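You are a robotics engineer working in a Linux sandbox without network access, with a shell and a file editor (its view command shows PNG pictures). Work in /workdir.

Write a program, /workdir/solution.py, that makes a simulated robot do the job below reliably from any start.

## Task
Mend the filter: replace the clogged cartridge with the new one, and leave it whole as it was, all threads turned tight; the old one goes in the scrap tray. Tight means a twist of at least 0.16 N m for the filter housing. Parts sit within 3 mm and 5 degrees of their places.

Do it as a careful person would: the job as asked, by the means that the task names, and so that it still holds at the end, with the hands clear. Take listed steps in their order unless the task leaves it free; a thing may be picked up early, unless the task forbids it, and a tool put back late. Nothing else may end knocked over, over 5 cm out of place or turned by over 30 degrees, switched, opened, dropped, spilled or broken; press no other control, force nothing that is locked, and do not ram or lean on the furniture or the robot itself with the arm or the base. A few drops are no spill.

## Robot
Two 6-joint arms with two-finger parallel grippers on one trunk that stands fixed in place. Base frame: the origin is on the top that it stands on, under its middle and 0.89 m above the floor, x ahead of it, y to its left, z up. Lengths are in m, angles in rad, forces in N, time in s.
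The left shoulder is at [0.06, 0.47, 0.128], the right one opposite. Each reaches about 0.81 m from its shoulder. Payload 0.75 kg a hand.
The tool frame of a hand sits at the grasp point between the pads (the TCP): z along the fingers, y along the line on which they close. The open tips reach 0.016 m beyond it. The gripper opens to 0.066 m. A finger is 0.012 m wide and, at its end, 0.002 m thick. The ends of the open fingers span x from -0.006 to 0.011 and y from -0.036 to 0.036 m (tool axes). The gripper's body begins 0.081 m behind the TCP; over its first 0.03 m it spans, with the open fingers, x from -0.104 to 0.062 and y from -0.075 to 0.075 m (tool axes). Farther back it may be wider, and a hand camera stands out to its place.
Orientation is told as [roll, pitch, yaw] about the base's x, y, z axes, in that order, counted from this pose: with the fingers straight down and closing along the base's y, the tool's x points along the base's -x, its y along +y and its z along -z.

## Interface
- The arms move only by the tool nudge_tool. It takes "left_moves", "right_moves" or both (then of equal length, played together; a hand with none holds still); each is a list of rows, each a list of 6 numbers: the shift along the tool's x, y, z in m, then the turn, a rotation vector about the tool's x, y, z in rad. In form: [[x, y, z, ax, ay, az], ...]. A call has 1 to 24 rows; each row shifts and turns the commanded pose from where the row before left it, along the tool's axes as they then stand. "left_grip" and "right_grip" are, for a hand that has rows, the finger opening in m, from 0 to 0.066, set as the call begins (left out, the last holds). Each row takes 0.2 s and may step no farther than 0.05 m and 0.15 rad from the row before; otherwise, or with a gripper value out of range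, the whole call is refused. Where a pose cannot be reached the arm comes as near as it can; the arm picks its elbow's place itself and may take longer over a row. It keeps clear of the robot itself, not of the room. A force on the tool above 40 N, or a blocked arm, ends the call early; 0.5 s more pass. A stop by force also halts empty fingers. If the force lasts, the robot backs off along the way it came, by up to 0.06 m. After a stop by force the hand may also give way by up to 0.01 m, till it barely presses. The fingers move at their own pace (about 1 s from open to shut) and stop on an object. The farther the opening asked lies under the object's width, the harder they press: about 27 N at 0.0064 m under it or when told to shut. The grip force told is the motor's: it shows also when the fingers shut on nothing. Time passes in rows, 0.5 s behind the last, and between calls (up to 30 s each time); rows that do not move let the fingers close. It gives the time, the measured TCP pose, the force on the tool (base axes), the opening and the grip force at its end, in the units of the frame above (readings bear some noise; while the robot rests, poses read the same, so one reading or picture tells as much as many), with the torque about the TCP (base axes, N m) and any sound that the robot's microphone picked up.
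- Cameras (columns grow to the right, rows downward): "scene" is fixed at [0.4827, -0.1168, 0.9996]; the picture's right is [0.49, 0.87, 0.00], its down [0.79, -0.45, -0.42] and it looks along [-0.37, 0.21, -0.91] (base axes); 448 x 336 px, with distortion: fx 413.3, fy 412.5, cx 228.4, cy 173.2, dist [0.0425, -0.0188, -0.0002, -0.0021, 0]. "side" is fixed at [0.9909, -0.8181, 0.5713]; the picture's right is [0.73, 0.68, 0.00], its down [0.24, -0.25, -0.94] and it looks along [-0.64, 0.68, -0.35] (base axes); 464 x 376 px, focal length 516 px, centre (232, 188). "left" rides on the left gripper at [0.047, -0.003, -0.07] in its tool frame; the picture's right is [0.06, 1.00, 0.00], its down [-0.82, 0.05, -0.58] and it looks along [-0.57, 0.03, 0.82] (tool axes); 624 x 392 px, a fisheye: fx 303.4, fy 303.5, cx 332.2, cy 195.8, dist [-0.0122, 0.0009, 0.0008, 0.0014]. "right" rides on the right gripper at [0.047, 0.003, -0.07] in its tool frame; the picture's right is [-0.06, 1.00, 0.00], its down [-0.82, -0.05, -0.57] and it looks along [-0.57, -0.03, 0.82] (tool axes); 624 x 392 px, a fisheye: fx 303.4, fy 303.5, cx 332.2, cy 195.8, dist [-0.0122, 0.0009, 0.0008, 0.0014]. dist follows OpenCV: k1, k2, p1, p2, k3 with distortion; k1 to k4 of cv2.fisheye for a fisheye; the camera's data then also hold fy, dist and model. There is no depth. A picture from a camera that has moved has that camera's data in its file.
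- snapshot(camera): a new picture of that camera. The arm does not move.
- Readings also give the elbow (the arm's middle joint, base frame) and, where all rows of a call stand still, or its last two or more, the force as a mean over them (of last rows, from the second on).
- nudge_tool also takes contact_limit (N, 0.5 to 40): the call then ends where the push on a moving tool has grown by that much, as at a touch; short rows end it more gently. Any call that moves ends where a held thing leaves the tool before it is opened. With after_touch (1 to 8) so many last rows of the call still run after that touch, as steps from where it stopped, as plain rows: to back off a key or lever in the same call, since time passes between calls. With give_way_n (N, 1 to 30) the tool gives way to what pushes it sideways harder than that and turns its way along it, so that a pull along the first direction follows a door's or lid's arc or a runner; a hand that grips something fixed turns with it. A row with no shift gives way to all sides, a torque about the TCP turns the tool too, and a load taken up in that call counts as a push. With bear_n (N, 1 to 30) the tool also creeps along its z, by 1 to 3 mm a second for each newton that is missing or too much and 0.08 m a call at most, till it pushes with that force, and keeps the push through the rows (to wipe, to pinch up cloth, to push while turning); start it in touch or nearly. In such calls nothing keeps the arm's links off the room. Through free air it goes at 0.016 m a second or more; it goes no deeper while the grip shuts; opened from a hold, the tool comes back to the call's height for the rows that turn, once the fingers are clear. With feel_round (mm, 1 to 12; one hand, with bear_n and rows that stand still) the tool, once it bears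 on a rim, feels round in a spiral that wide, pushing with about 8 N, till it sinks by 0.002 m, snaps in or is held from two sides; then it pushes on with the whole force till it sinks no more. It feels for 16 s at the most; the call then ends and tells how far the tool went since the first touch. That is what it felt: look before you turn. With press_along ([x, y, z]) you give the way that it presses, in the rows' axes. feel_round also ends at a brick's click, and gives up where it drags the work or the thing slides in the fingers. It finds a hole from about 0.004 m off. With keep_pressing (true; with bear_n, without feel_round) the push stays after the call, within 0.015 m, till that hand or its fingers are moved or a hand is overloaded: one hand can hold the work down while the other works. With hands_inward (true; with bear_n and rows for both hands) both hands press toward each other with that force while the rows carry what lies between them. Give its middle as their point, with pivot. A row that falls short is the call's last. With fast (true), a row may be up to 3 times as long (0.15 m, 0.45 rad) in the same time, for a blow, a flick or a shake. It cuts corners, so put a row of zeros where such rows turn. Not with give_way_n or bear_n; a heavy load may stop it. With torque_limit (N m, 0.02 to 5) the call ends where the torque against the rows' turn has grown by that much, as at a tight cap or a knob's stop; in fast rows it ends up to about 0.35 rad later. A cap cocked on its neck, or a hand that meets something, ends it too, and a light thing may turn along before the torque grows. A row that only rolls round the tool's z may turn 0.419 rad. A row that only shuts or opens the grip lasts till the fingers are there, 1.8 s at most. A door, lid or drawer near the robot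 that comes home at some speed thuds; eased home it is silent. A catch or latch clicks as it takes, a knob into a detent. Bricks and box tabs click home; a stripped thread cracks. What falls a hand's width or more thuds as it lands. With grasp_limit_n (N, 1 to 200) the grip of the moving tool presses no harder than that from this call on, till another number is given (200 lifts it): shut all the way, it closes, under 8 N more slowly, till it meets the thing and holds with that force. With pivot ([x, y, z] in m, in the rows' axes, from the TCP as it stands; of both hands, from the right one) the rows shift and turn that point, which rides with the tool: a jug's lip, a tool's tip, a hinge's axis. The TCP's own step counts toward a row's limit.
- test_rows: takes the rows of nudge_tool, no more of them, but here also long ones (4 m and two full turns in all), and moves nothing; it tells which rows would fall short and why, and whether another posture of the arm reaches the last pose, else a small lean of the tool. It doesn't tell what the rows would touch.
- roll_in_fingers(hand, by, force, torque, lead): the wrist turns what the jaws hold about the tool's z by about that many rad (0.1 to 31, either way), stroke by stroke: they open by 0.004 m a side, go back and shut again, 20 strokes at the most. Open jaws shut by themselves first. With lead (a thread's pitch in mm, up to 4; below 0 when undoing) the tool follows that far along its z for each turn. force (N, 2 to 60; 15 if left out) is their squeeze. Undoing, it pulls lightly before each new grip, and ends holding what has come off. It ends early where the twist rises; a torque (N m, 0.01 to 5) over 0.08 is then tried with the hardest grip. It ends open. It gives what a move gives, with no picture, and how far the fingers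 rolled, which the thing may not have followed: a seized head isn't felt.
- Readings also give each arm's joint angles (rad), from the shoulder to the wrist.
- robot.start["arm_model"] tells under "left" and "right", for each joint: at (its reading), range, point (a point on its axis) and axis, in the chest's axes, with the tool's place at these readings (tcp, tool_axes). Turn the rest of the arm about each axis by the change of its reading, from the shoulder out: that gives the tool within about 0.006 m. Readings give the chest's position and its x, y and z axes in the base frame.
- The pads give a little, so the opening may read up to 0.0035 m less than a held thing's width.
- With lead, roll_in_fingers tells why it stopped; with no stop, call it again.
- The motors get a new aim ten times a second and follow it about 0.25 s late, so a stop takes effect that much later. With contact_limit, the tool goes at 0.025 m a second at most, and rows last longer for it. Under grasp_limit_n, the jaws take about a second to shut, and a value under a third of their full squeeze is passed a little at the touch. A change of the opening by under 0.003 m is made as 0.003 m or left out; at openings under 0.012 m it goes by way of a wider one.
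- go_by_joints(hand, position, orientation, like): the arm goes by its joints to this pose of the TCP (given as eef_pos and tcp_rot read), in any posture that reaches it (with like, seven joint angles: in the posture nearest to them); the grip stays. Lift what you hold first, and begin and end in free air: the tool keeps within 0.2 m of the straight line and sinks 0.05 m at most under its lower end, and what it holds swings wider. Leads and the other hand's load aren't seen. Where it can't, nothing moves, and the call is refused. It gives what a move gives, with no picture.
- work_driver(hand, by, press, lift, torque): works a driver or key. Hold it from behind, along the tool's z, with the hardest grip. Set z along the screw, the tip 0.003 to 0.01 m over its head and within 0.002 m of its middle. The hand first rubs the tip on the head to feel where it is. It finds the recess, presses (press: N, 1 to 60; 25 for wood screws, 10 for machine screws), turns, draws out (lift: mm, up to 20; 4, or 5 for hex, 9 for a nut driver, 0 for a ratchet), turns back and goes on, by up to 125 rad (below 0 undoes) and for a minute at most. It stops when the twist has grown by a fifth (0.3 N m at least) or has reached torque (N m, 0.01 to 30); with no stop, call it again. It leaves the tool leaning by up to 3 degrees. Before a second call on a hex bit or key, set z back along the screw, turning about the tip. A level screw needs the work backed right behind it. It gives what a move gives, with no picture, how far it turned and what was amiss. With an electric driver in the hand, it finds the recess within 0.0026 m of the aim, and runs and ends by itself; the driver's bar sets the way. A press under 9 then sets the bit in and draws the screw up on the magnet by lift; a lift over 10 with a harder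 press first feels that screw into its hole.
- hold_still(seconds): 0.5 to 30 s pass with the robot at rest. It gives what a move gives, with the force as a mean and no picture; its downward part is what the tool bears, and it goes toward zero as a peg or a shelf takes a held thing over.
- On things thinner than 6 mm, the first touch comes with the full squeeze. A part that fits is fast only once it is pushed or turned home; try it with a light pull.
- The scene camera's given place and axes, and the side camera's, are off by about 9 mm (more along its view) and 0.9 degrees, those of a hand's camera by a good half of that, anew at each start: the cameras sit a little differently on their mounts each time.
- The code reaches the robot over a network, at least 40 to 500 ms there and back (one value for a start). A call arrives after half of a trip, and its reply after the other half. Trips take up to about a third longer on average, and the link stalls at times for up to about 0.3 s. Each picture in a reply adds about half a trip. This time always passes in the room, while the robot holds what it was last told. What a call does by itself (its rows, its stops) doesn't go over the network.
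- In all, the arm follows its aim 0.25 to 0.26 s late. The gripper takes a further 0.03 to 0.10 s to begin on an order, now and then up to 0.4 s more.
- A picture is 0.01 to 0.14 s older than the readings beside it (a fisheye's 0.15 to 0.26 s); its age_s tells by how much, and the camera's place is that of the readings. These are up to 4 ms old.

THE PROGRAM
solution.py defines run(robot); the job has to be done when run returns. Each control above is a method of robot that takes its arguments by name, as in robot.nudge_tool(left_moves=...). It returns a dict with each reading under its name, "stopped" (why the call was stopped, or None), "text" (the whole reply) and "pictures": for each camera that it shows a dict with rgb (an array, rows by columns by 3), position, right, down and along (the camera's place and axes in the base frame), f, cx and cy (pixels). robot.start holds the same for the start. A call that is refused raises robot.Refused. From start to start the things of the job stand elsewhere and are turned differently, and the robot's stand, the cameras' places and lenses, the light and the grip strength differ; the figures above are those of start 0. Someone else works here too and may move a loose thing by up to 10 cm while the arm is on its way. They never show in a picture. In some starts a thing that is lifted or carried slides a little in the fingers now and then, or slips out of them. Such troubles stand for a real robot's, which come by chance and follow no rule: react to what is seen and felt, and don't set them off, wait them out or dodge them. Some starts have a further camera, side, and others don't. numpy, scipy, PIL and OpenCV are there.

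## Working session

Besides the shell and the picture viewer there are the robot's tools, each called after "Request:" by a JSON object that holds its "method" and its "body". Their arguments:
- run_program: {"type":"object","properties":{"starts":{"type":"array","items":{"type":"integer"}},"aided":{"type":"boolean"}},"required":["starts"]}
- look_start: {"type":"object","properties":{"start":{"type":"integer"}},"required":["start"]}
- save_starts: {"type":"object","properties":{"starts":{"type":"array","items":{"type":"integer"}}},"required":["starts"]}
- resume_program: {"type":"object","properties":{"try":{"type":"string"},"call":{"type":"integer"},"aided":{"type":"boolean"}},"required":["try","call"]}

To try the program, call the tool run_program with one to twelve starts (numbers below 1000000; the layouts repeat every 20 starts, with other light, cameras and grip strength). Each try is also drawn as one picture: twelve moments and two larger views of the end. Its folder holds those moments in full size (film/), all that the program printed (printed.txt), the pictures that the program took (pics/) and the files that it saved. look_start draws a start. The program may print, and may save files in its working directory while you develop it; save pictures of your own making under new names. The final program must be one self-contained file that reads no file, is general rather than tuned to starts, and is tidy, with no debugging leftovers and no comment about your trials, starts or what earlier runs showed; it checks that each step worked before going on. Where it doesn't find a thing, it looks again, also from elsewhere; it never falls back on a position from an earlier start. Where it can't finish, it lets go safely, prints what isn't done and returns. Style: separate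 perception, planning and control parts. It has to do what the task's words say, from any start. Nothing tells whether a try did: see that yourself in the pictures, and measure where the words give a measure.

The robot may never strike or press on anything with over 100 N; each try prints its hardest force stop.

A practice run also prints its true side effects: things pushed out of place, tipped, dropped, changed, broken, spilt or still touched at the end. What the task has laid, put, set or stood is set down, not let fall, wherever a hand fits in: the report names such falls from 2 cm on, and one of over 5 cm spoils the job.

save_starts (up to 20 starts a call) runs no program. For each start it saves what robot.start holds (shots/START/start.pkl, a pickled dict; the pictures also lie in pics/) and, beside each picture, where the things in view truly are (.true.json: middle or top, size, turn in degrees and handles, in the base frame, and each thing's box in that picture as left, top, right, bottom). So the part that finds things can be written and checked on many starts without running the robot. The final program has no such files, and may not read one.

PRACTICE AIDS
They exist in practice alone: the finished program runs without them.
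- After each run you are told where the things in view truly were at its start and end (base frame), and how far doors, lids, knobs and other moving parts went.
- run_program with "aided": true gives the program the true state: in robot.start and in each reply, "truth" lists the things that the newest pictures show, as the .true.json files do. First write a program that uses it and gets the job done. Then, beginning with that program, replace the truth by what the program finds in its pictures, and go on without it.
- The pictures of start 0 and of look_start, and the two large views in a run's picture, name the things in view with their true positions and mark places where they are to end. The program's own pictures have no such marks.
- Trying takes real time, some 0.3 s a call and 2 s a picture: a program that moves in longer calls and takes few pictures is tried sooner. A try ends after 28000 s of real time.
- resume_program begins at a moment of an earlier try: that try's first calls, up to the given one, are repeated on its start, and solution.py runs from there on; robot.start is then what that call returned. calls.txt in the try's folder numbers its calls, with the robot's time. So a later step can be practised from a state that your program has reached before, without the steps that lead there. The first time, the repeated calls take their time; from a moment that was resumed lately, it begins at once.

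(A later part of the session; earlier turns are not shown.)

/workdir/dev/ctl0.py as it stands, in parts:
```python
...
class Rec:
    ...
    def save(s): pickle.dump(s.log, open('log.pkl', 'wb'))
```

View /workdir/v/m.png

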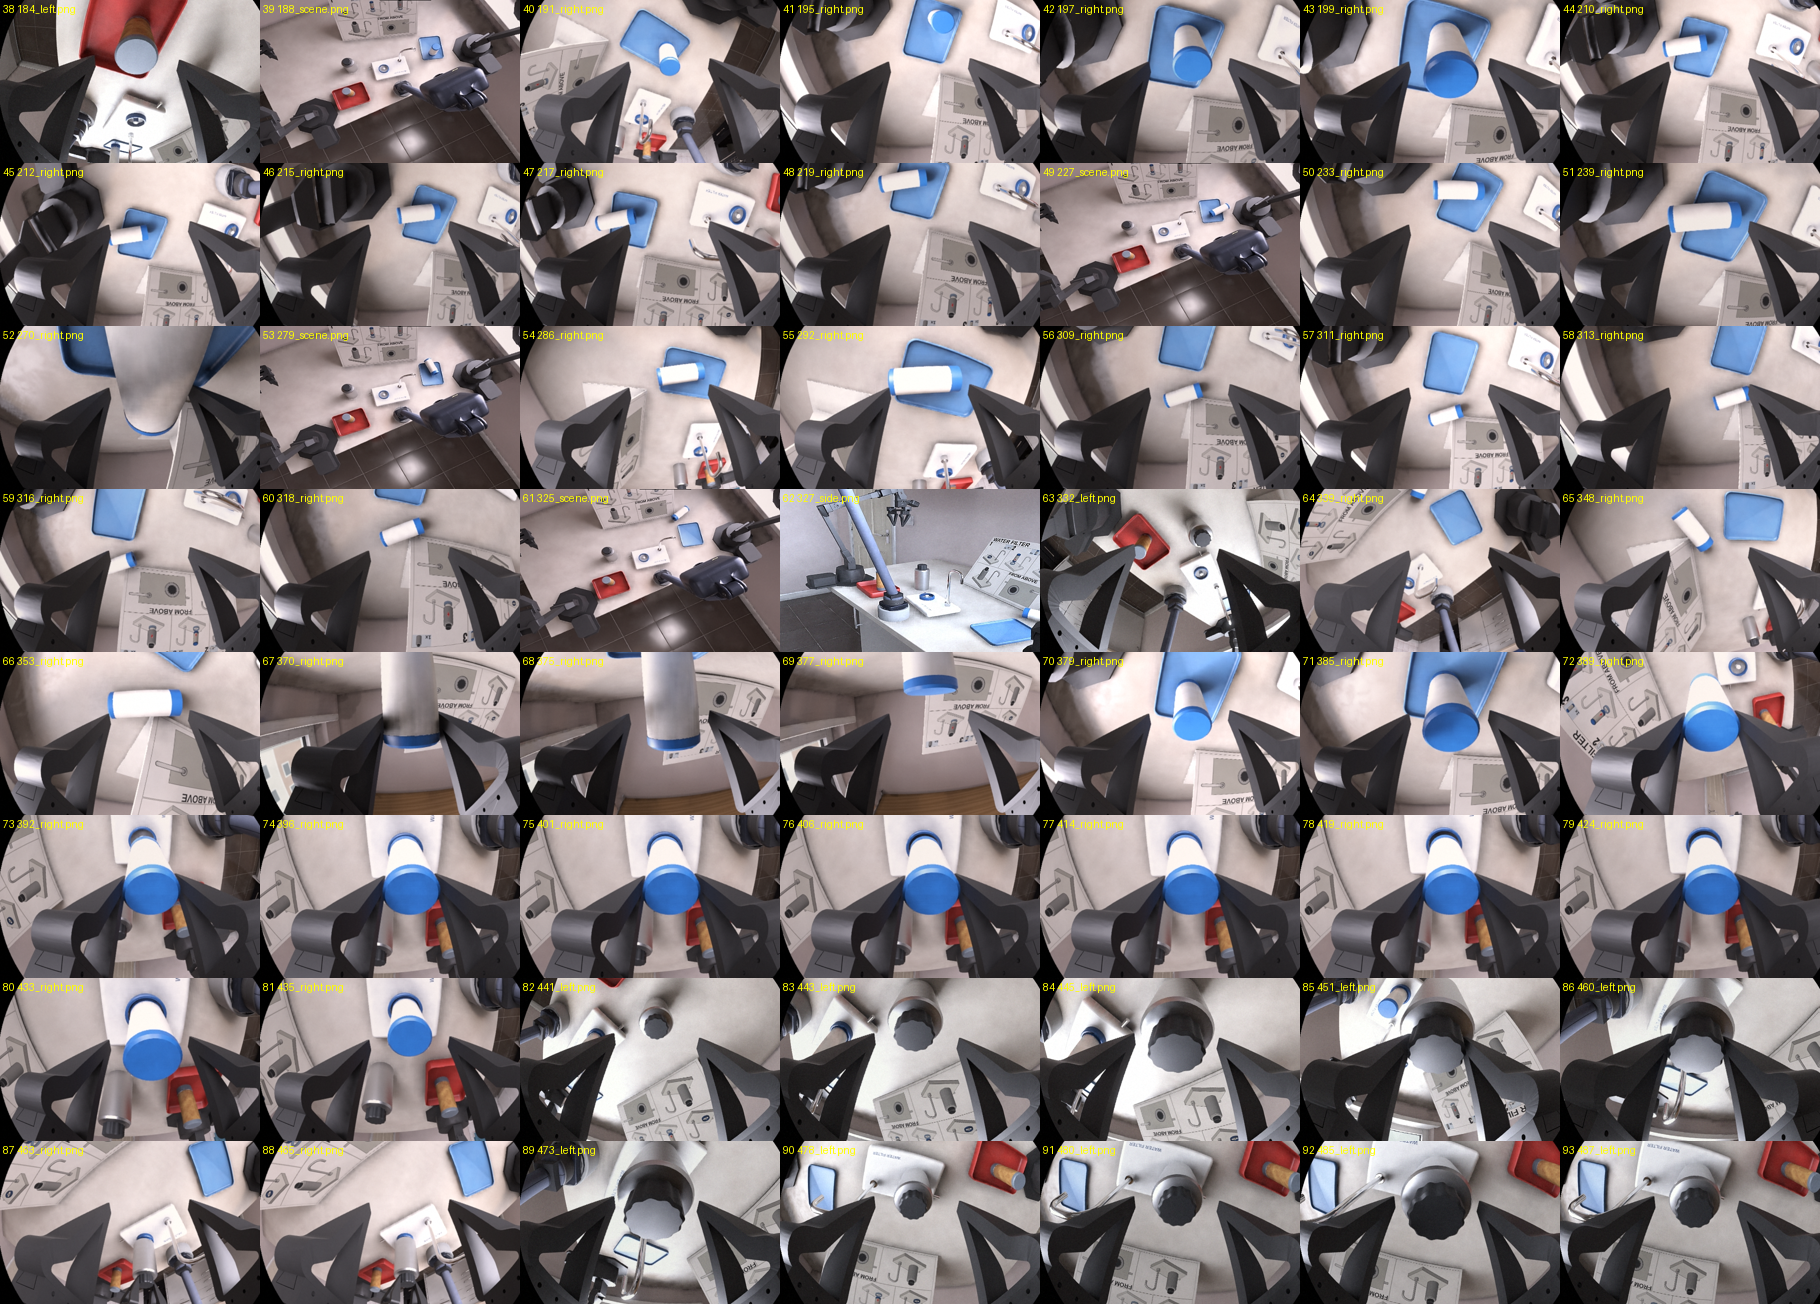

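```bash
cd /workdir; sed -n 700,1060p solution.py
```

```text
        if not self.held:
            self.drags.append(abs(self.torque))

    def twist(self):
        """How hard the hand tightens what it holds, without the wrist's own friction."""
        return -self.torque - np.median(self.drags)

    def grip(self, opening):
        self.shape = self.held = None
        self.send([STILL], opening)

    def carrying(self, foot):
        """The tool's pose that holds its part upright with the lower end at a place. The hand faces away from
        the shoulder; with a part held crosswise it needs more room, and faces ahead."""
        rot = tool_axes(self.linkage.bearing(foot) if self.held.axis[2] < -0.75 else 0.0)
        tilt = np.cross(rot @ self.held.axis, UP)
        rot = turn(unit(tilt + 1e-9) * np.arccos(np.clip(rot[2] @ self.held.axis, -1, 1))) @ rot
        return foot - rot @ self.held.below(self.shape.length), rot

    # ---- looking

    def look(self):
        """A new picture of the hand's camera, with the fingers left out."""
        picture = self.robot.snapshot(camera=self.side)["pictures"][self.side]
        view, (origin, axes) = View(picture), self.given_mount
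        rot = turn(turn_vector(view.axes.T @ axes))
        self.joints = self.linkage.solve(view.origin - rot @ origin, rot, self.joints)
        if self.seating < 0.8 and self.gap > 0.055:
            *mount, seating = seat_camera(View(picture, origin, axes), self.gap)
            if seating > self.seating:
                self.mount, self.seating = mount, seating
        pos, rot = self.pose()
        view = View(picture, pos + rot @ self.mount[0], self.mount[1] @ rot.T)
        hide_fingers(view, pos + finger_outlines(self.gap) @ rot.T)
        return view

    def sight(self, view, shape, top, reach, height_doubt=0.002):
        """Find a standing part within reach of where its top is expected in the newest view, or None."""
        lean_doubt, own_height_doubt = self.doubts()
        found = search(view, shape, Pose(top, UP), reach, lean_doubt + 0.01, own_height_doubt + height_doubt)
        needed = NEAR_FIT if reach < 0.02 else GOOD_FIT
        if found.support < needed or level_distance(found.top, np.zeros(3)) < TRUNK_FOOT:
            return None
        return Sighting(self.joints, found.into(*self.pose()))

    def place(self, sighting, height=None, offsets=None):
        """Where a sighted part is; if its height is known, where the line of sight meets that."""
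        pos, rot = self.linkage.tool(sighting.joints + (self.offsets if offsets is None else offsets))
        pose, eye = sighting.pose.out_of(pos, rot), pos + rot @ self.mount[0]
        if height is None:
            return pose
        return replace(pose, top=eye + (pose.top - eye) * (height - eye[2]) / (pose.top[2] - eye[2]))

    def learn(self, misfit, noise):
        """Change the joints' offsets so that misfit(offsets) shrinks, unless it is too great to believe."""
        miss = misfit(self.offsets)
        slopes = np.transpose([(misfit(self.offsets + 1e-4 * e) - miss) / 1e-4 for e in np.eye(6)])
        weight = np.linalg.inv(slopes @ self.doubt @ slopes.T + noise ** 2 * np.eye(len(miss)))
        if miss @ weight @ miss < 16:
            gain = self.doubt @ slopes.T @ weight
            self.offsets, self.doubt = self.offsets - gain @ miss, self.doubt - gain @ slopes @ self.doubt

    def learn_from(self, sighting, shape, height, earlier=None):
        """Learn from a part that stands upright, at a known height, and has not moved since an earlier sighting."""
        distance = np.linalg.norm(sighting.pose.top - self.mount[0])
        if shape.body and sighting.pose.support > 0.65:
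            self.learn(lambda offsets: self.place(sighting, None, offsets).axis[:2], 0.005 + 0.06 * distance)
        self.learn(lambda offsets: self.place(sighting, None, offsets).top[2:] - height, 0.2 * distance ** 2)
        if earlier:
            self.learn(lambda offsets: (self.place(sighting, height, offsets).top
                                        - self.place(earlier, height, offsets).top)[:2], 0.001)


# ============================================= planning: handling one part

PLATE_HEIGHT = 0.025
RIM_HEIGHT = 0.037
TRAY_FLOOR = 0.004
SPOUT_HEIGHT = 0.196
TRAVEL_HEIGHT = 0.25
TRUNK_ROOM = 0.125
GENTLE = 16  # newtons, a little over what the joints' friction adds to the force that is read
VIEWPOINTS = ((-0.035, 0), (-0.11, 0), (-0.05, 0.08), (-0.05, -0.08), (0.04, 0))  # ahead and aside
VIEWPOINTS_PAST_LOAD = ((-0.045, 0.09), (-0.045, -0.09), (-0.12, 0.09), (-0.12, -0.09))


class Part:
    """What is known of a standing part: its pose, whether it surely stands upright with its top at that
    height, and an arm's last sighting of it there."""

    def __init__(self, shape, top):
        self.shape = shape
        self.move_to(top)

    def move_to(self, top, sure=True):
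        self.top, self.axis, self.sure, self.sightings = np.array(top), UP, sure, {}


class Lost(Trouble):
    """A part isn't seen standing anywhere near."""

    def __init__(self, part):
        super().__init__(f"the {part.shape.name} can't be found")
        self.part = part


def in_work_area(arm, places):
    """Which places lie on an arm's own side of the trunk, or just before it."""
    ahead, outward = places[..., 0], -arm.inward * places[..., 1]
    return (ahead > 0) & (ahead < 0.34) & (outward > 0.08 - 0.6 * ahead) & (outward < 0.38)


def observe(arm, part, reach, view=None):
    """Look for a part near where it was; tell whether it was found, high enough to be standing."""
    height, earlier = part.top[2] if part.sure else None, part.sightings.get(arm.side)
    guess = arm.place(earlier, height).top if earlier else part.top
    sighting = arm.sight(view or arm.look(), part.shape, guess, reach, 0.002 if part.sure else 0.015)
    if not sighting or arm.place(sighting, height).top[2] < part.shape.length - 0.015:
        return False
    if part.sure:
        arm.learn_from(sighting, part.shape, height, earlier)
    pose = arm.place(sighting, height)
    part.top, part.axis, part.sightings = pose.top, UP if part.sure else pose.axis, {arm.side: sighting}
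    return True


def way_to_neck(arm, foot):
    """The way from the housing's foot, held near a place by the other arm, to the neck under it, or None."""
    view = arm.look()
    housing = arm.sight(view, FOOT, foot, 0.04)
    if not housing:
        return None
    hide_part(view, FOOT, arm.place(housing))
    neck = arm.sight(view, NECK, arm.place(housing).below(foot[2] - RIM_HEIGHT), 0.012)
    return neck and arm.place(neck, RIM_HEIGHT).top - arm.place(housing, foot[2]).top


def travel(arm, pos, rot):
    """Go to a pose over the tops of all things."""
    start, axes = arm.pose()
    if level_distance(start, pos) > 0.03 and start[2] < TRAVEL_HEIGHT - 0.02:
        arm.go(at_height(start, TRAVEL_HEIGHT), axes)
    arm.go(pos, rot)


def rest(arm):
    """Park an arm out of the way of the other one and of the fixed cameras."""
    travel(arm, np.array([0.3, -0.42 * arm.inward, 0.33]), tool_axes(0))


def show_fingertips(arm, place):
    """Show the hand's camera its fingertips against the counter, from more sides if need be."""
    for back, yaw in ((0.04, 1.9), (0.04, 1.3), (0.12, 2.1), (0.12, 1.5), (0.04, 0.7), (0.12, 0.9)):
        if arm.seating >= 0.8:
            return
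        over = place - back * heading(arm.linkage.bearing(place))
        travel(arm, at_height(over, TRAVEL_HEIGHT), tool_axes(yaw * arm.inward))
        arm.look()


def spot(arm, part, yaw):
    """Find a part from above, past what the hand holds; where it isn't where it was, look all round."""
    around, level = part.top, arm.foot()[2] if arm.held else TRAVEL_HEIGHT
    for ahead, aside in VIEWPOINTS_PAST_LOAD if arm.held else VIEWPOINTS:
        over = at_height(around + ahead * heading(yaw) + aside * heading(yaw - arm.inward * np.pi / 2), level)
        if aside and level_distance(over, np.zeros(3)) < TRUNK_ROOM:
            continue
        if arm.held:
            carry(arm, over)
            view = check_load(arm)
        else:
            travel(arm, over, tool_axes(yaw))
            view = arm.look()
        if observe(arm, part, 0.04, view) or observe(arm, part, 0.14, view):
            return
    raise Lost(part)


def centre(arm, part, rot):
    """Bring the open fingers round the top of a part."""
    if np.linalg.norm(arm.pose()[0] - part.top) > 0.0025 or np.linalg.norm(arm.pose()[1] - rot) > 0.02:
        arm.settle(part.top, rot, 0.0025, 0.02)
    arm.trim(lambda: arm.pose()[0], part.top, 0.001)


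def straddle(arm, part, yaw, lean):
    """Go down on a part, looking on the way; tell whether it is between the fingers."""
    arm.go(part.top - 0.04 * tool_axes(yaw, 0.4)[:, 2], tool_axes(yaw, lean))
    if not observe(arm, part, 0.025):
        return False
    for _ in range(3):
        centre(arm, part, tool_axes(yaw, lean))
        if not observe(arm, part, 0.015):
            return False
        if level_distance(arm.pose()[0], part.top) < 0.0015 and abs(arm.pose()[0][2] - part.top[2]) < 0.003:
            break
    return True


def reach_for(arm, part, lean=0.0, yaw=None):
    """Find a part and get it between the fingers, turned to a yaw or else away from the shoulder."""
    def facing():
        return arm.linkage.bearing(part.top) if yaw is None else yaw
    expected = part.top
    for _ in range(2):
        if level_distance(arm.pose()[0], part.top) > 0.03 or not part.sightings:
            spot(arm, part, facing())
        if straddle(arm, part, facing(), lean):
            return
        part.move_to(expected, part.sure)
    raise Lost(part)


def take(arm, part):
    """Shut the fingers on the part between them."""
    held = Pose(part.top, part.axis).into(*arm.pose())
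    arm.grip(0)
    arm.shape, arm.held = part.shape, Pose(held.top * [1, 0, 1], unit(held.axis * [1, 0, 1]))
    if not 0.034 < arm.gap < 0.045:
        raise Slipped(f"the fingers have missed the {part.shape.name}")


def follows(arm, rise):
    """Raise or lower the held part a little; tell whether it is free to go."""
    pos, rot = arm.pose()
    arm.go(pos + rise * UP, rot, abs(rise) / 2, free=False)
    return (arm.pose()[0][2] - pos[2]) / rise > 0.45


def check_load(arm):
    """See how the held part sits in the fingers, and return the view past it."""
    view = arm.look()
    found = search(view, arm.shape, arm.load(), 0.008, 0.03, 0.004)
    if found.support < 0.6:
        found = best_fit([found, search_in_fingers(view, arm.shape, *arm.pose())])
    if found.support > GOOD_FIT:
        arm.held = found.into(*arm.pose())
    hide_part(view, arm.shape, arm.load())
    return view


def carry(arm, place, within=0.02, pace=0.035):
    """Hold the part upright with its lower end at a place."""
    arm.settle(*arm.carrying(place), within, pace)


def lower(arm, place, pace=0.005):
    """Take the held part's lower end down to a place, or onto what is in the way; tell how far over it it is."""
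    arm.go(*arm.carrying(place), pace, free=False)
    return arm.foot()[2] - place[2]


def open_fingers(arm):
    """Let the held part settle in an eased grip, open the fingers and see that it has come away from both."""
    shape, load = arm.shape, arm.load()
    for _ in range(3):
        arm.grip(min(arm.gap + 0.004, OPEN))
        arm.grip(OPEN)
        found = search(arm.look(), shape, load, 0.02, 0.06, 0.004)
        if found.support < GOOD_FIT or abs(found.into(*arm.pose()).top[1]) < 0.009:
            return
        arm.grip(0)


def release(arm):
    """Open the hand and raise it off the part."""
    if arm.held and arm.gap > 0.03:
        open_fingers(arm)
    if arm.held or arm.gap < OPEN - 0.002:
        arm.grip(OPEN)
    pos, rot = arm.pose()
    arm.go(pos + 0.04 * UP, rot, 0.02)


def set_down(arm, part, place):
    """Stand the held part on a place, and draw the hand back."""
    carry(arm, at_height(place, arm.foot()[2]))
    carry(arm, place + 0.04 * UP)
    check_load(arm)
    carry(arm, place + 0.012 * UP, 0.004, 0.015)
    if lower(arm, at_height(arm.foot(), place[2] - 0.005)) > 0.013:
        raise Trouble(f"the {part.shape.name} doesn't come to stand")
    part.move_to(at_height(arm.foot(), place[2] + part.shape.length))
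    release(arm)
    if not observe(arm, part, 0.02):
        spot(arm, part, arm.linkage.bearing(part.top))


def feel_down(arm, pos, rot):
    """Come down on a pose from over the tops of all things, gently; tell whether the way was free."""
    pos_now, rot_now = arm.pose()
    arm.go(at_height(pos_now, TRAVEL_HEIGHT), rot_now)
    arm.go(at_height(pos, TRAVEL_HEIGHT), rot)
    arm.go(at_height(pos, TRAVEL_HEIGHT - 0.02), rot)
    return not arm.go(pos, rot, 0.01, free=False, contact_limit=GENTLE)


def find_lying(arm, part, lying):
    """The pose of a part that seems to lie at about a pose, or None. Its ends differ most from the side."""
    for close in (False, True):
        middle = lying.below(part.shape.length / 2)
        height = middle[2] + part.shape.length if close else TRAVEL_HEIGHT - 0.025
        bearing = arm.linkage.bearing(middle)
        yaw = bearing + yaw_from(bearing, lying.axis) % np.pi - np.pi / 2
        feel_down(arm, at_height(middle - 0.15 * height * heading(yaw), height), tool_axes(yaw))
        lying = search_lying(arm.look(), part.shape, grid(middle, 0.04, 0.004))
        if lying.support < GOOD_FIT or lying.axis[2] > 0.9:
            return None
    return lying


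def take_lying(arm, part, lying, lean):
    """Grip a lying part by its top end and lift it; tell whether the hand had room for that at a lean."""
    bearing = arm.linkage.bearing(lying.top)
    rot = tool_axes(bearing + np.clip(yaw_from(bearing, lying.axis), -2.8, 2.8), lean)
    grasp = lying.below(0.008) - 0.004 * rot[:, 2]
    if not feel_down(arm, grasp, rot) and arm.pose()[0][2] > grasp[2] + 0.008:
        return False
    part.top, part.axis = lying.top, lying.axis
    take(arm, part)
    arm.go(at_height(grasp, TRAVEL_HEIGHT), rot, 0.02)
    arm.go(at_height(grasp, TRAVEL_HEIGHT), tool_axes(bearing, max(lean, 0)))
    return True


def stand_up(arm, part, lying, place):
    """Stand a lying part on a place. The fingers have to lean toward the part's foot for that; where there
    is no room for it, the part is only laid on the place, to be sought again."""
    leans = (-0.45, 0.0, 0.45) if lying.axis[2] < 0.4 else (0.0, 0.45, -0.45)
    lean = next((lean for lean in leans if take_lying(arm, part, lying, lean)), None)
    if lean is None:
        raise Trouble(f"the {part.shape.name} lies where the hand can't get at it")
    if arm.held.axis[2] > -0.25:
        feel_down(arm, place + [0.4 * part.shape.length, 0, part.shape.radius], tool_axes(0, lean))
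        release(arm)
        raise Lost(part)
    arm.go(at_height(place, TRAVEL_HEIGHT), tool_axes(0))
    carry(arm, place + 0.08 * UP)
    set_down(arm, part, place)


def let_go(arm, part):
    """Lower what the hand still holds till it stands, open the fingers and note where the part is to be sought."""
    while arm.gap > 0.03 and arm.foot()[2] > -0.005 and follows(arm, -0.012):
        pass
    stayed = level_distance(arm.pose()[0], part.top) < 0.05
    part.move_to(at_height(arm.pose()[0], part.top[2] if stayed else part.shape.length + 0.015), sure=False)
    release(arm)


def needed_lean(arm, pos):
    """How far the fingers have to lean outward to get to a place."""
    bearing = arm.linkage.bearing(pos)
    joints = arm.linkage.within_reach(pos, tool_axes(bearing), arm.joints)
    return np.arcsin(arm.linkage.tool(joints)[1][:, 2] @ heading(bearing))


# ========================================= planning: the steps of the job

THREAD_RISE = 0.009
STROKE = 2.1
```

```bash
cd /workdir; sed -n 1060,1403p solution.py
```

```text
STROKE = 2.1
SNUG, FIRM = 0.1, 0.22  # twists on the housing, in N m
OVER_CARTRIDGE = PLATE_HEIGHT + NEW.length + 0.02
IN_TRAY = 0.07
ATTEMPTS = 8


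class Job:
    """The main arm, on the scrap tray's side, does all but fit the new cartridge; that is the helper's."""

    def __init__(self, robot):
        self.robot = robot
        self.arms = [Arm(robot, side) for side in ("left", "right")]
        self.parts, self.tight, self.scrapped = {}, None, False

    def attempt(self, step):
        """Do a step, afresh after each trouble; return the last trouble, or None once it has worked."""
        last = None
        for _ in range(ATTEMPTS):
            try:
                if isinstance(last, Lost) and last.part.shape in LYING:
                    self.pick_up_fallen(last.part)
                return step()
            except (Trouble, self.robot.Refused) as trouble:
                last = trouble
                self.free_hands()
        return last

    def free_hands(self):
        """Set down what the hands hold and raise them clear."""
        for arm in self.arms:
            try:
                if arm.held:
                    let_go(arm, self.parts[arm.shape])
                arm.grip(OPEN)
                pos, rot = arm.pose()
                arm.go(at_height(pos, max(pos[2], TRAVEL_HEIGHT)), rot)
            except (Trouble, self.robot.Refused):
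                arm.grip(OPEN)

    def pick_up_fallen(self, part):
        """If a part has fallen over, stand it up again, unless it lies where it belongs."""
        arm = self.helper if part.shape is NEW else self.main
        lying = self.find_fallen(arm, part)
        if not lying:
            return
        if part.shape is HOUSING:
            stand_up(arm, part, lying, self.parking_place())
        elif part.shape is NEW:
            stand_up(arm, part, lying, at_height(self.spares_tray, TRAY_FLOOR))
        elif level_distance(lying.below(OLD.length / 2), self.scrap_tray) > IN_TRAY:
            stand_up(arm, part, lying, at_height(self.scrap_tray, TRAY_FLOOR))
        else:
            self.scrapped = True

    def rest_arms(self):
        for arm in self.arms:
            rest(arm)

    # ---- finding the things

    def overview(self, camera="scene"):
        return View(self.robot.snapshot(camera=camera)["pictures"][camera])

    def overviews(self):
        """Pictures of the counter, from ever more places."""
        for camera in ("scene", "side"):
            if camera in self.robot.start["pictures"]:
                yield self.overview(camera)
        for arm in self.arms:
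            travel(arm, np.array([0.24, -0.26 * arm.inward, 0.33]), tool_axes(2.4 * arm.inward))
            view = arm.look()
            rest(arm)
            yield view

    def survey(self):
        """Find the trays and the housing, and share the work between the arms."""
        self.rest_arms()
        self.views = []
        for view in self.overviews():
            self.views.append(view)
            self.scrap_tray, self.spares_tray = (find_tray(self.views, *tray) for tray in (SCRAP_TRAY, SPARES_TRAY))
            if self.scrap_tray is not None and self.spares_tray is not None:
                self.main, self.helper = self.arms if self.scrap_tray[1] > self.spares_tray[1] else self.arms[::-1]
                self.parts[NEW] = Part(NEW, at_height(self.spares_tray, TRAY_FLOOR + NEW.length))
                return self.find_housing()
        raise Trouble("the trays can't be found")

    def find_housing(self):
        """Try the places before the trunk that look most like the knob, with the hand's camera."""
        arm, middle = self.main, np.array([0.25, 0.0, PLATE_HEIGHT + HOUSING.length])
        for top in likely_tops(self.views[0], HOUSING, Pose(middle, UP), 0.15, 3):
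            housing = self.parts[HOUSING] = Part(HOUSING, top)
            show_fingertips(arm, top)
            with suppress(Trouble):
                spot(arm, housing, arm.linkage.bearing(top))
                self.neck = Part(NECK, at_height(housing.top, RIM_HEIGHT))
                return
        raise Trouble("the housing can't be found")

    def find_fallen(self, arm, part):
        """The pose of a part that lies somewhere in an arm's work area, or None."""
        self.rest_arms()
        places = COUNTER[::2, ::2]
        for view in self.overviews():
            guess = search_lying(view, part.shape, places[in_work_area(arm, places)])
            lying = guess.support > FAIR_FIT and find_lying(arm, part, guess)
            if lying:
                return lying
            rest(arm)
        return None

    def parking_place(self):
        """Bare counter for the housing, near the filter and in easy reach."""
        away = level_distance(COUNTER, self.neck.top)
        span = level_distance(COUNTER, self.main.linkage.shoulder)
        usable = ((away > 0.125) & (level_distance(COUNTER, np.zeros(3)) > 0.15) & (span > 0.17) & (span < 0.48)
                  & (COUNTER[..., 0] > 0.05) & in_work_area(self.main, COUNTER))
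        score = np.where(usable, np.minimum(room_on_counter(self.views), 0.07) - 0.03 * away, -1)
        if score.max() < 0.03:
            raise Trouble("there is no room to stand the housing")
        return COUNTER.reshape(-1, 3)[np.argmax(score)]

    # ---- working the thread

    def stroke_yaw(self, direction):
        """The yaw at which a stroke begins that tightens (direction 1) or undoes (-1)."""
        return (self.main.inward + direction) * STROKE / 2

    def stroke(self, direction, work):
        """Grip the knob, work it, go back with open fingers and look."""
        arm, housing = self.main, self.parts[HOUSING]
        centre(arm, housing, tool_axes(self.stroke_yaw(direction)))
        take(arm, housing)
        before = arm.pose()[1]
        work()
        arm.grip(0.06)
        arm.roll(-turn_vector(before.T @ arm.pose()[1])[2], 0.4)
        housing.move_to(housing.top, sure=False)
        if not observe(arm, housing, 0.015):
            release(arm)
            reach_for(arm, housing, yaw=self.stroke_yaw(direction))

    def rise(self):
        """How far the housing's top lies over where it was when tight."""
        return self.parts[HOUSING].top[2] - self.main.place(self.tight).top[2]

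    def unscrew(self):
        """Undo the housing till it rises no more."""
        arm, housing = self.main, self.parts[HOUSING]
        reach_for(arm, housing, yaw=self.stroke_yaw(-1))
        self.tight, rises = self.tight or housing.sightings[arm.side], [-np.inf] * 2
        for _ in range(16):
            self.stroke(-1, lambda: arm.roll(-STROKE))
            rises.append(self.rise())
            if rises[-1] > THREAD_RISE - 0.0025 and rises[-1] - rises[-3] < 0.0012:
                self.neck.move_to(at_height(housing.top, RIM_HEIGHT))
                self.parts[OLD] = Part(OLD, at_height(housing.top, PLATE_HEIGHT + OLD.length))
                housing.move_to(at_height(housing.top, PLATE_HEIGHT + HOUSING.length + THREAD_RISE))
                return release(arm)
        raise Trouble("the housing doesn't come loose")

    def screw_on(self):
        """Do the housing up, in short turns once it resists, till it twice takes a firm twist."""
        arm, housing, twists = self.main, self.parts[HOUSING], [0.0]

        def wind():
            left = STROKE
            while left > 0 and min(twists[-2:]) < FIRM:
                step = 0.07 if max(twists[-3:]) > SNUG else 0.3
                arm.roll(step, 0.16)
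                twists.append(arm.twist())
                left -= step
        reach_for(arm, housing, yaw=self.stroke_yaw(1))
        for _ in range(14):
            self.stroke(1, wind)
            if min(twists[-2:]) >= FIRM and self.rise() < 0.003:
                release(arm)
                return rest(arm)
        raise Trouble("the housing doesn't come tight")

    # ---- moving the parts

    def take_housing(self):
        arm, housing = self.main, self.parts[HOUSING]
        reach_for(arm, housing, max(0.2, needed_lean(arm, self.neck.top + (NEW.length + HOUSING.length + 0.01) * UP)))
        take(arm, housing)

    def lift_housing(self):
        for height in (0.07, 0.11, OVER_CARTRIDGE):
            carry(self.main, at_height(self.parts[HOUSING].top, height), pace=0.02)

    def park_housing(self):
        """Lift the loose housing off the cartridge and stand it on the counter."""
        place = self.parking_place()
        self.take_housing()
        if not follows(self.main, 0.02):
            self.free_hands()
            self.unscrew()
            raise Trouble("the thread still holds the housing")
        self.lift_housing()
        set_down(self.main, self.parts[HOUSING], place)

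    def scrap_old(self):
        """Draw the clogged cartridge out of the neck and stand it in the scrap tray."""
        arm, old = self.main, self.parts[OLD]
        if self.scrapped:
            return rest(arm)
        reach_for(arm, old, max(0.1, needed_lean(arm, old.top + 0.04 * UP)))
        if old.sure and old.top[2] > TRAY_FLOOR + OLD.length + 0.01:
            self.neck.move_to(at_height(old.top, RIM_HEIGHT))
        take(arm, old)
        carry(arm, at_height(old.top, RIM_HEIGHT + 0.02), pace=0.01)
        carry(arm, at_height(old.top, HOUSING.length + 0.02))
        self.hover_over_scrap_tray()
        set_down(arm, old, at_height(self.scrap_tray, TRAY_FLOOR))
        rest(arm)
        tray = find_tray([self.overview()], *SCRAP_TRAY)
        if tray is not None and level_distance(tray, old.top) > IN_TRAY:
            self.scrap_tray, old.sure = tray, False
            raise Trouble("the clogged cartridge isn't in the scrap tray")

    def hover_over_scrap_tray(self):
        """Carry the load over the scrap tray, as it stands now."""
        arm, level = self.main, self.main.foot()[2]
        for aside in (0.0, 0.0, 0.1, 0.0, 0.16, 0.0):
            carry(arm, at_height(self.scrap_tray + [aside, 0, 0], level))
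            tray = find_tray([check_load(arm), self.overview()], *SCRAP_TRAY)
            if tray is not None:
                self.scrap_tray = tray
                if level_distance(tray, arm.foot()) < 0.04:
                    return
        raise Trouble("the scrap tray can't be found")

    def fit_new(self):
        """Take the new cartridge from its tray, over the spout, and stand it in the neck."""
        arm, new, neck = self.helper, self.parts[NEW], self.neck
        show_fingertips(arm, new.top)
        reach_for(arm, new, max(0.1, needed_lean(arm, neck.top + (NEW.length + 0.02) * UP)),
                  0.0 if level_distance(new.top, arm.linkage.shoulder) < 0.35 else None)
        take(arm, new)
        arm.go(arm.pose()[0] + (SPOUT_HEIGHT + 0.025 - arm.foot()[2]) * UP, arm.pose()[1])
        spot(arm, neck, arm.linkage.bearing(neck.top))
        carry(arm, at_height(neck.top, SPOUT_HEIGHT + 0.025))
        carry(arm, neck.top + 0.07 * UP)
        observe(arm, neck, 0.02, check_load(arm))
        if not any(self.enter_neck() for _ in range(4)):
            carry(arm, at_height(neck.top, SPOUT_HEIGHT + 0.025))
            set_down(arm, new, new.top - NEW.length * UP)
            raise Trouble("the new cartridge doesn't go into the neck")
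        new.move_to(at_height(neck.top, PLATE_HEIGHT + NEW.length), sure=False)
        release(arm)
        if not observe(arm, new, 0.02):
            spot(arm, new, arm.linkage.bearing(new.top))
        if new.top[2] > PLATE_HEIGHT + NEW.length + 0.006 or level_distance(new.top, neck.top) > 0.01:
            raise Trouble("the new cartridge doesn't sit in the neck")
        new.move_to(at_height(new.top, PLATE_HEIGHT + NEW.length))
        rest(arm)

    def enter_neck(self):
        """Aim the held cartridge at the neck by sight and lower it; tell whether it went in."""
        arm, neck = self.helper, self.neck

        def landing():
            return arm.landing(arm.foot(), RIM_HEIGHT - 0.002)
        carry(arm, neck.top + 0.012 * UP, 0.004, 0.02)
        for _ in range(3):
            observe(arm, neck, 0.015, check_load(arm))
            if level_distance(landing(), neck.top) < 0.0006:
                break
            arm.trim(landing, neck.top, 0.0004)
        arm.dip(arm.foot(), RIM_HEIGHT - 0.008)
        return lower(arm, at_height(neck.top, PLATE_HEIGHT - 0.006), 0.004) < RIM_HEIGHT - PLATE_HEIGHT

    def refit_housing(self):
        """Stand the housing over the new cartridge, on its thread."""
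        arm, housing, neck = self.main, self.parts[HOUSING], self.neck
        rest(self.helper)
        self.take_housing()
        self.lift_housing()
        self.slip_over_cartridge()
        for yaw in (2.4, 2.7, 2.0):
            if self.aim_at_neck(yaw * self.helper.inward):
                break
        arm.dip(arm.foot(), RIM_HEIGHT - 0.01)
        rest(self.helper)
        housing.move_to(at_height(neck.top, arm.load().top[2]), sure=False)
        release(arm)
        reach_for(arm, housing, yaw=self.stroke_yaw(1))
        if self.rise() > THREAD_RISE + 0.0025 or level_distance(housing.top, neck.top) > 0.03:
            raise Trouble("the housing doesn't seat on the neck")

    def slip_over_cartridge(self):
        """Bring the held housing down round the new cartridge, to just over the neck."""
        arm, new, neck = self.main, self.parts[NEW], self.neck
        spot(arm, new, arm.linkage.bearing(new.top))
        neck.move_to(at_height(new.top, RIM_HEIGHT))
        for height in (OVER_CARTRIDGE, OVER_CARTRIDGE - 0.012):
            carry(arm, at_height(neck.top, height), 0.004, 0.02)
            arm.trim(arm.foot, neck.top, 0.0015)
        if lower(arm, at_height(neck.top, new.top[2] - 0.015)) > 0.009:
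            carry(arm, at_height(neck.top, OVER_CARTRIDGE))
            set_down(arm, self.parts[HOUSING], self.parking_place())
            raise Trouble("the housing doesn't go over the cartridge")
        for height in (0.075, RIM_HEIGHT + 0.014):
            carry(arm, at_height(neck.top, height), 0.004, 0.02)
            arm.trim(arm.foot, neck.top, 0.002)
        check_load(arm)

    def aim_at_neck(self, yaw):
        """The housing hides the neck from the hand that holds it, so aim it by what the helper sees of
        the two when it faces along a yaw; tell whether it saw them."""
        arm, helper, neck = self.main, self.helper, self.neck

        def landing():
            return arm.landing(arm.foot(), RIM_HEIGHT)
        travel(helper, at_height(neck.top - 0.22 * heading(yaw), TRAVEL_HEIGHT), tool_axes(yaw))
        for _ in range(3):
            way = way_to_neck(helper, arm.foot())
            if way is None:
                return False
            neck.move_to(arm.foot() + way)
            miss = level_distance(landing(), neck.top)
            arm.trim(landing, neck.top, 0.0008)
            if miss < 0.003:
                break
        return True


def run(robot):
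    job = Job(robot)
    steps = [(job.survey, "find the filter and the trays"),
             (job.unscrew, "unscrew the housing"),
             (job.park_housing, "take the housing off"),
             (job.scrap_old, "put the clogged cartridge in the scrap tray"),
             (job.fit_new, "fit the new cartridge"),
             (job.refit_housing, "put the housing back"),
             (job.screw_on, "turn the housing tight")]
    for done, (step, _) in enumerate(steps):
        trouble = job.attempt(step)
        if trouble:
            print(f"Stopped: {trouble}. Not done: {'; '.join(name for _, name in steps[done:])}.")
            return
    print("The filter has its new cartridge and is tight; the old one is in the scrap tray.")
```

```bash
cd /workdir; python - <<'E'
from PIL import Image, ImageDraw
r='runs/043_start312/pics/'
names=['197_right','199_right','353_right','370_right','377_right','379_right','385_right','392_right','435_right']
im=Image.new('RGB',(624*3,392*3))
for i,n in enumerate(names):
    p=Image.open(r+n+'.png').convert('RGB'); ImageDraw.Draw(p).text((3,3),n,fill='yellow'); im.paste(p,(i%3*624,i//3*392))
im.save('v/z.png')
E
grep -h "new cartridge middle" -r runs/*/ --include=*.txt 2>/dev/null | head -3
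```

```text
(no output)
```

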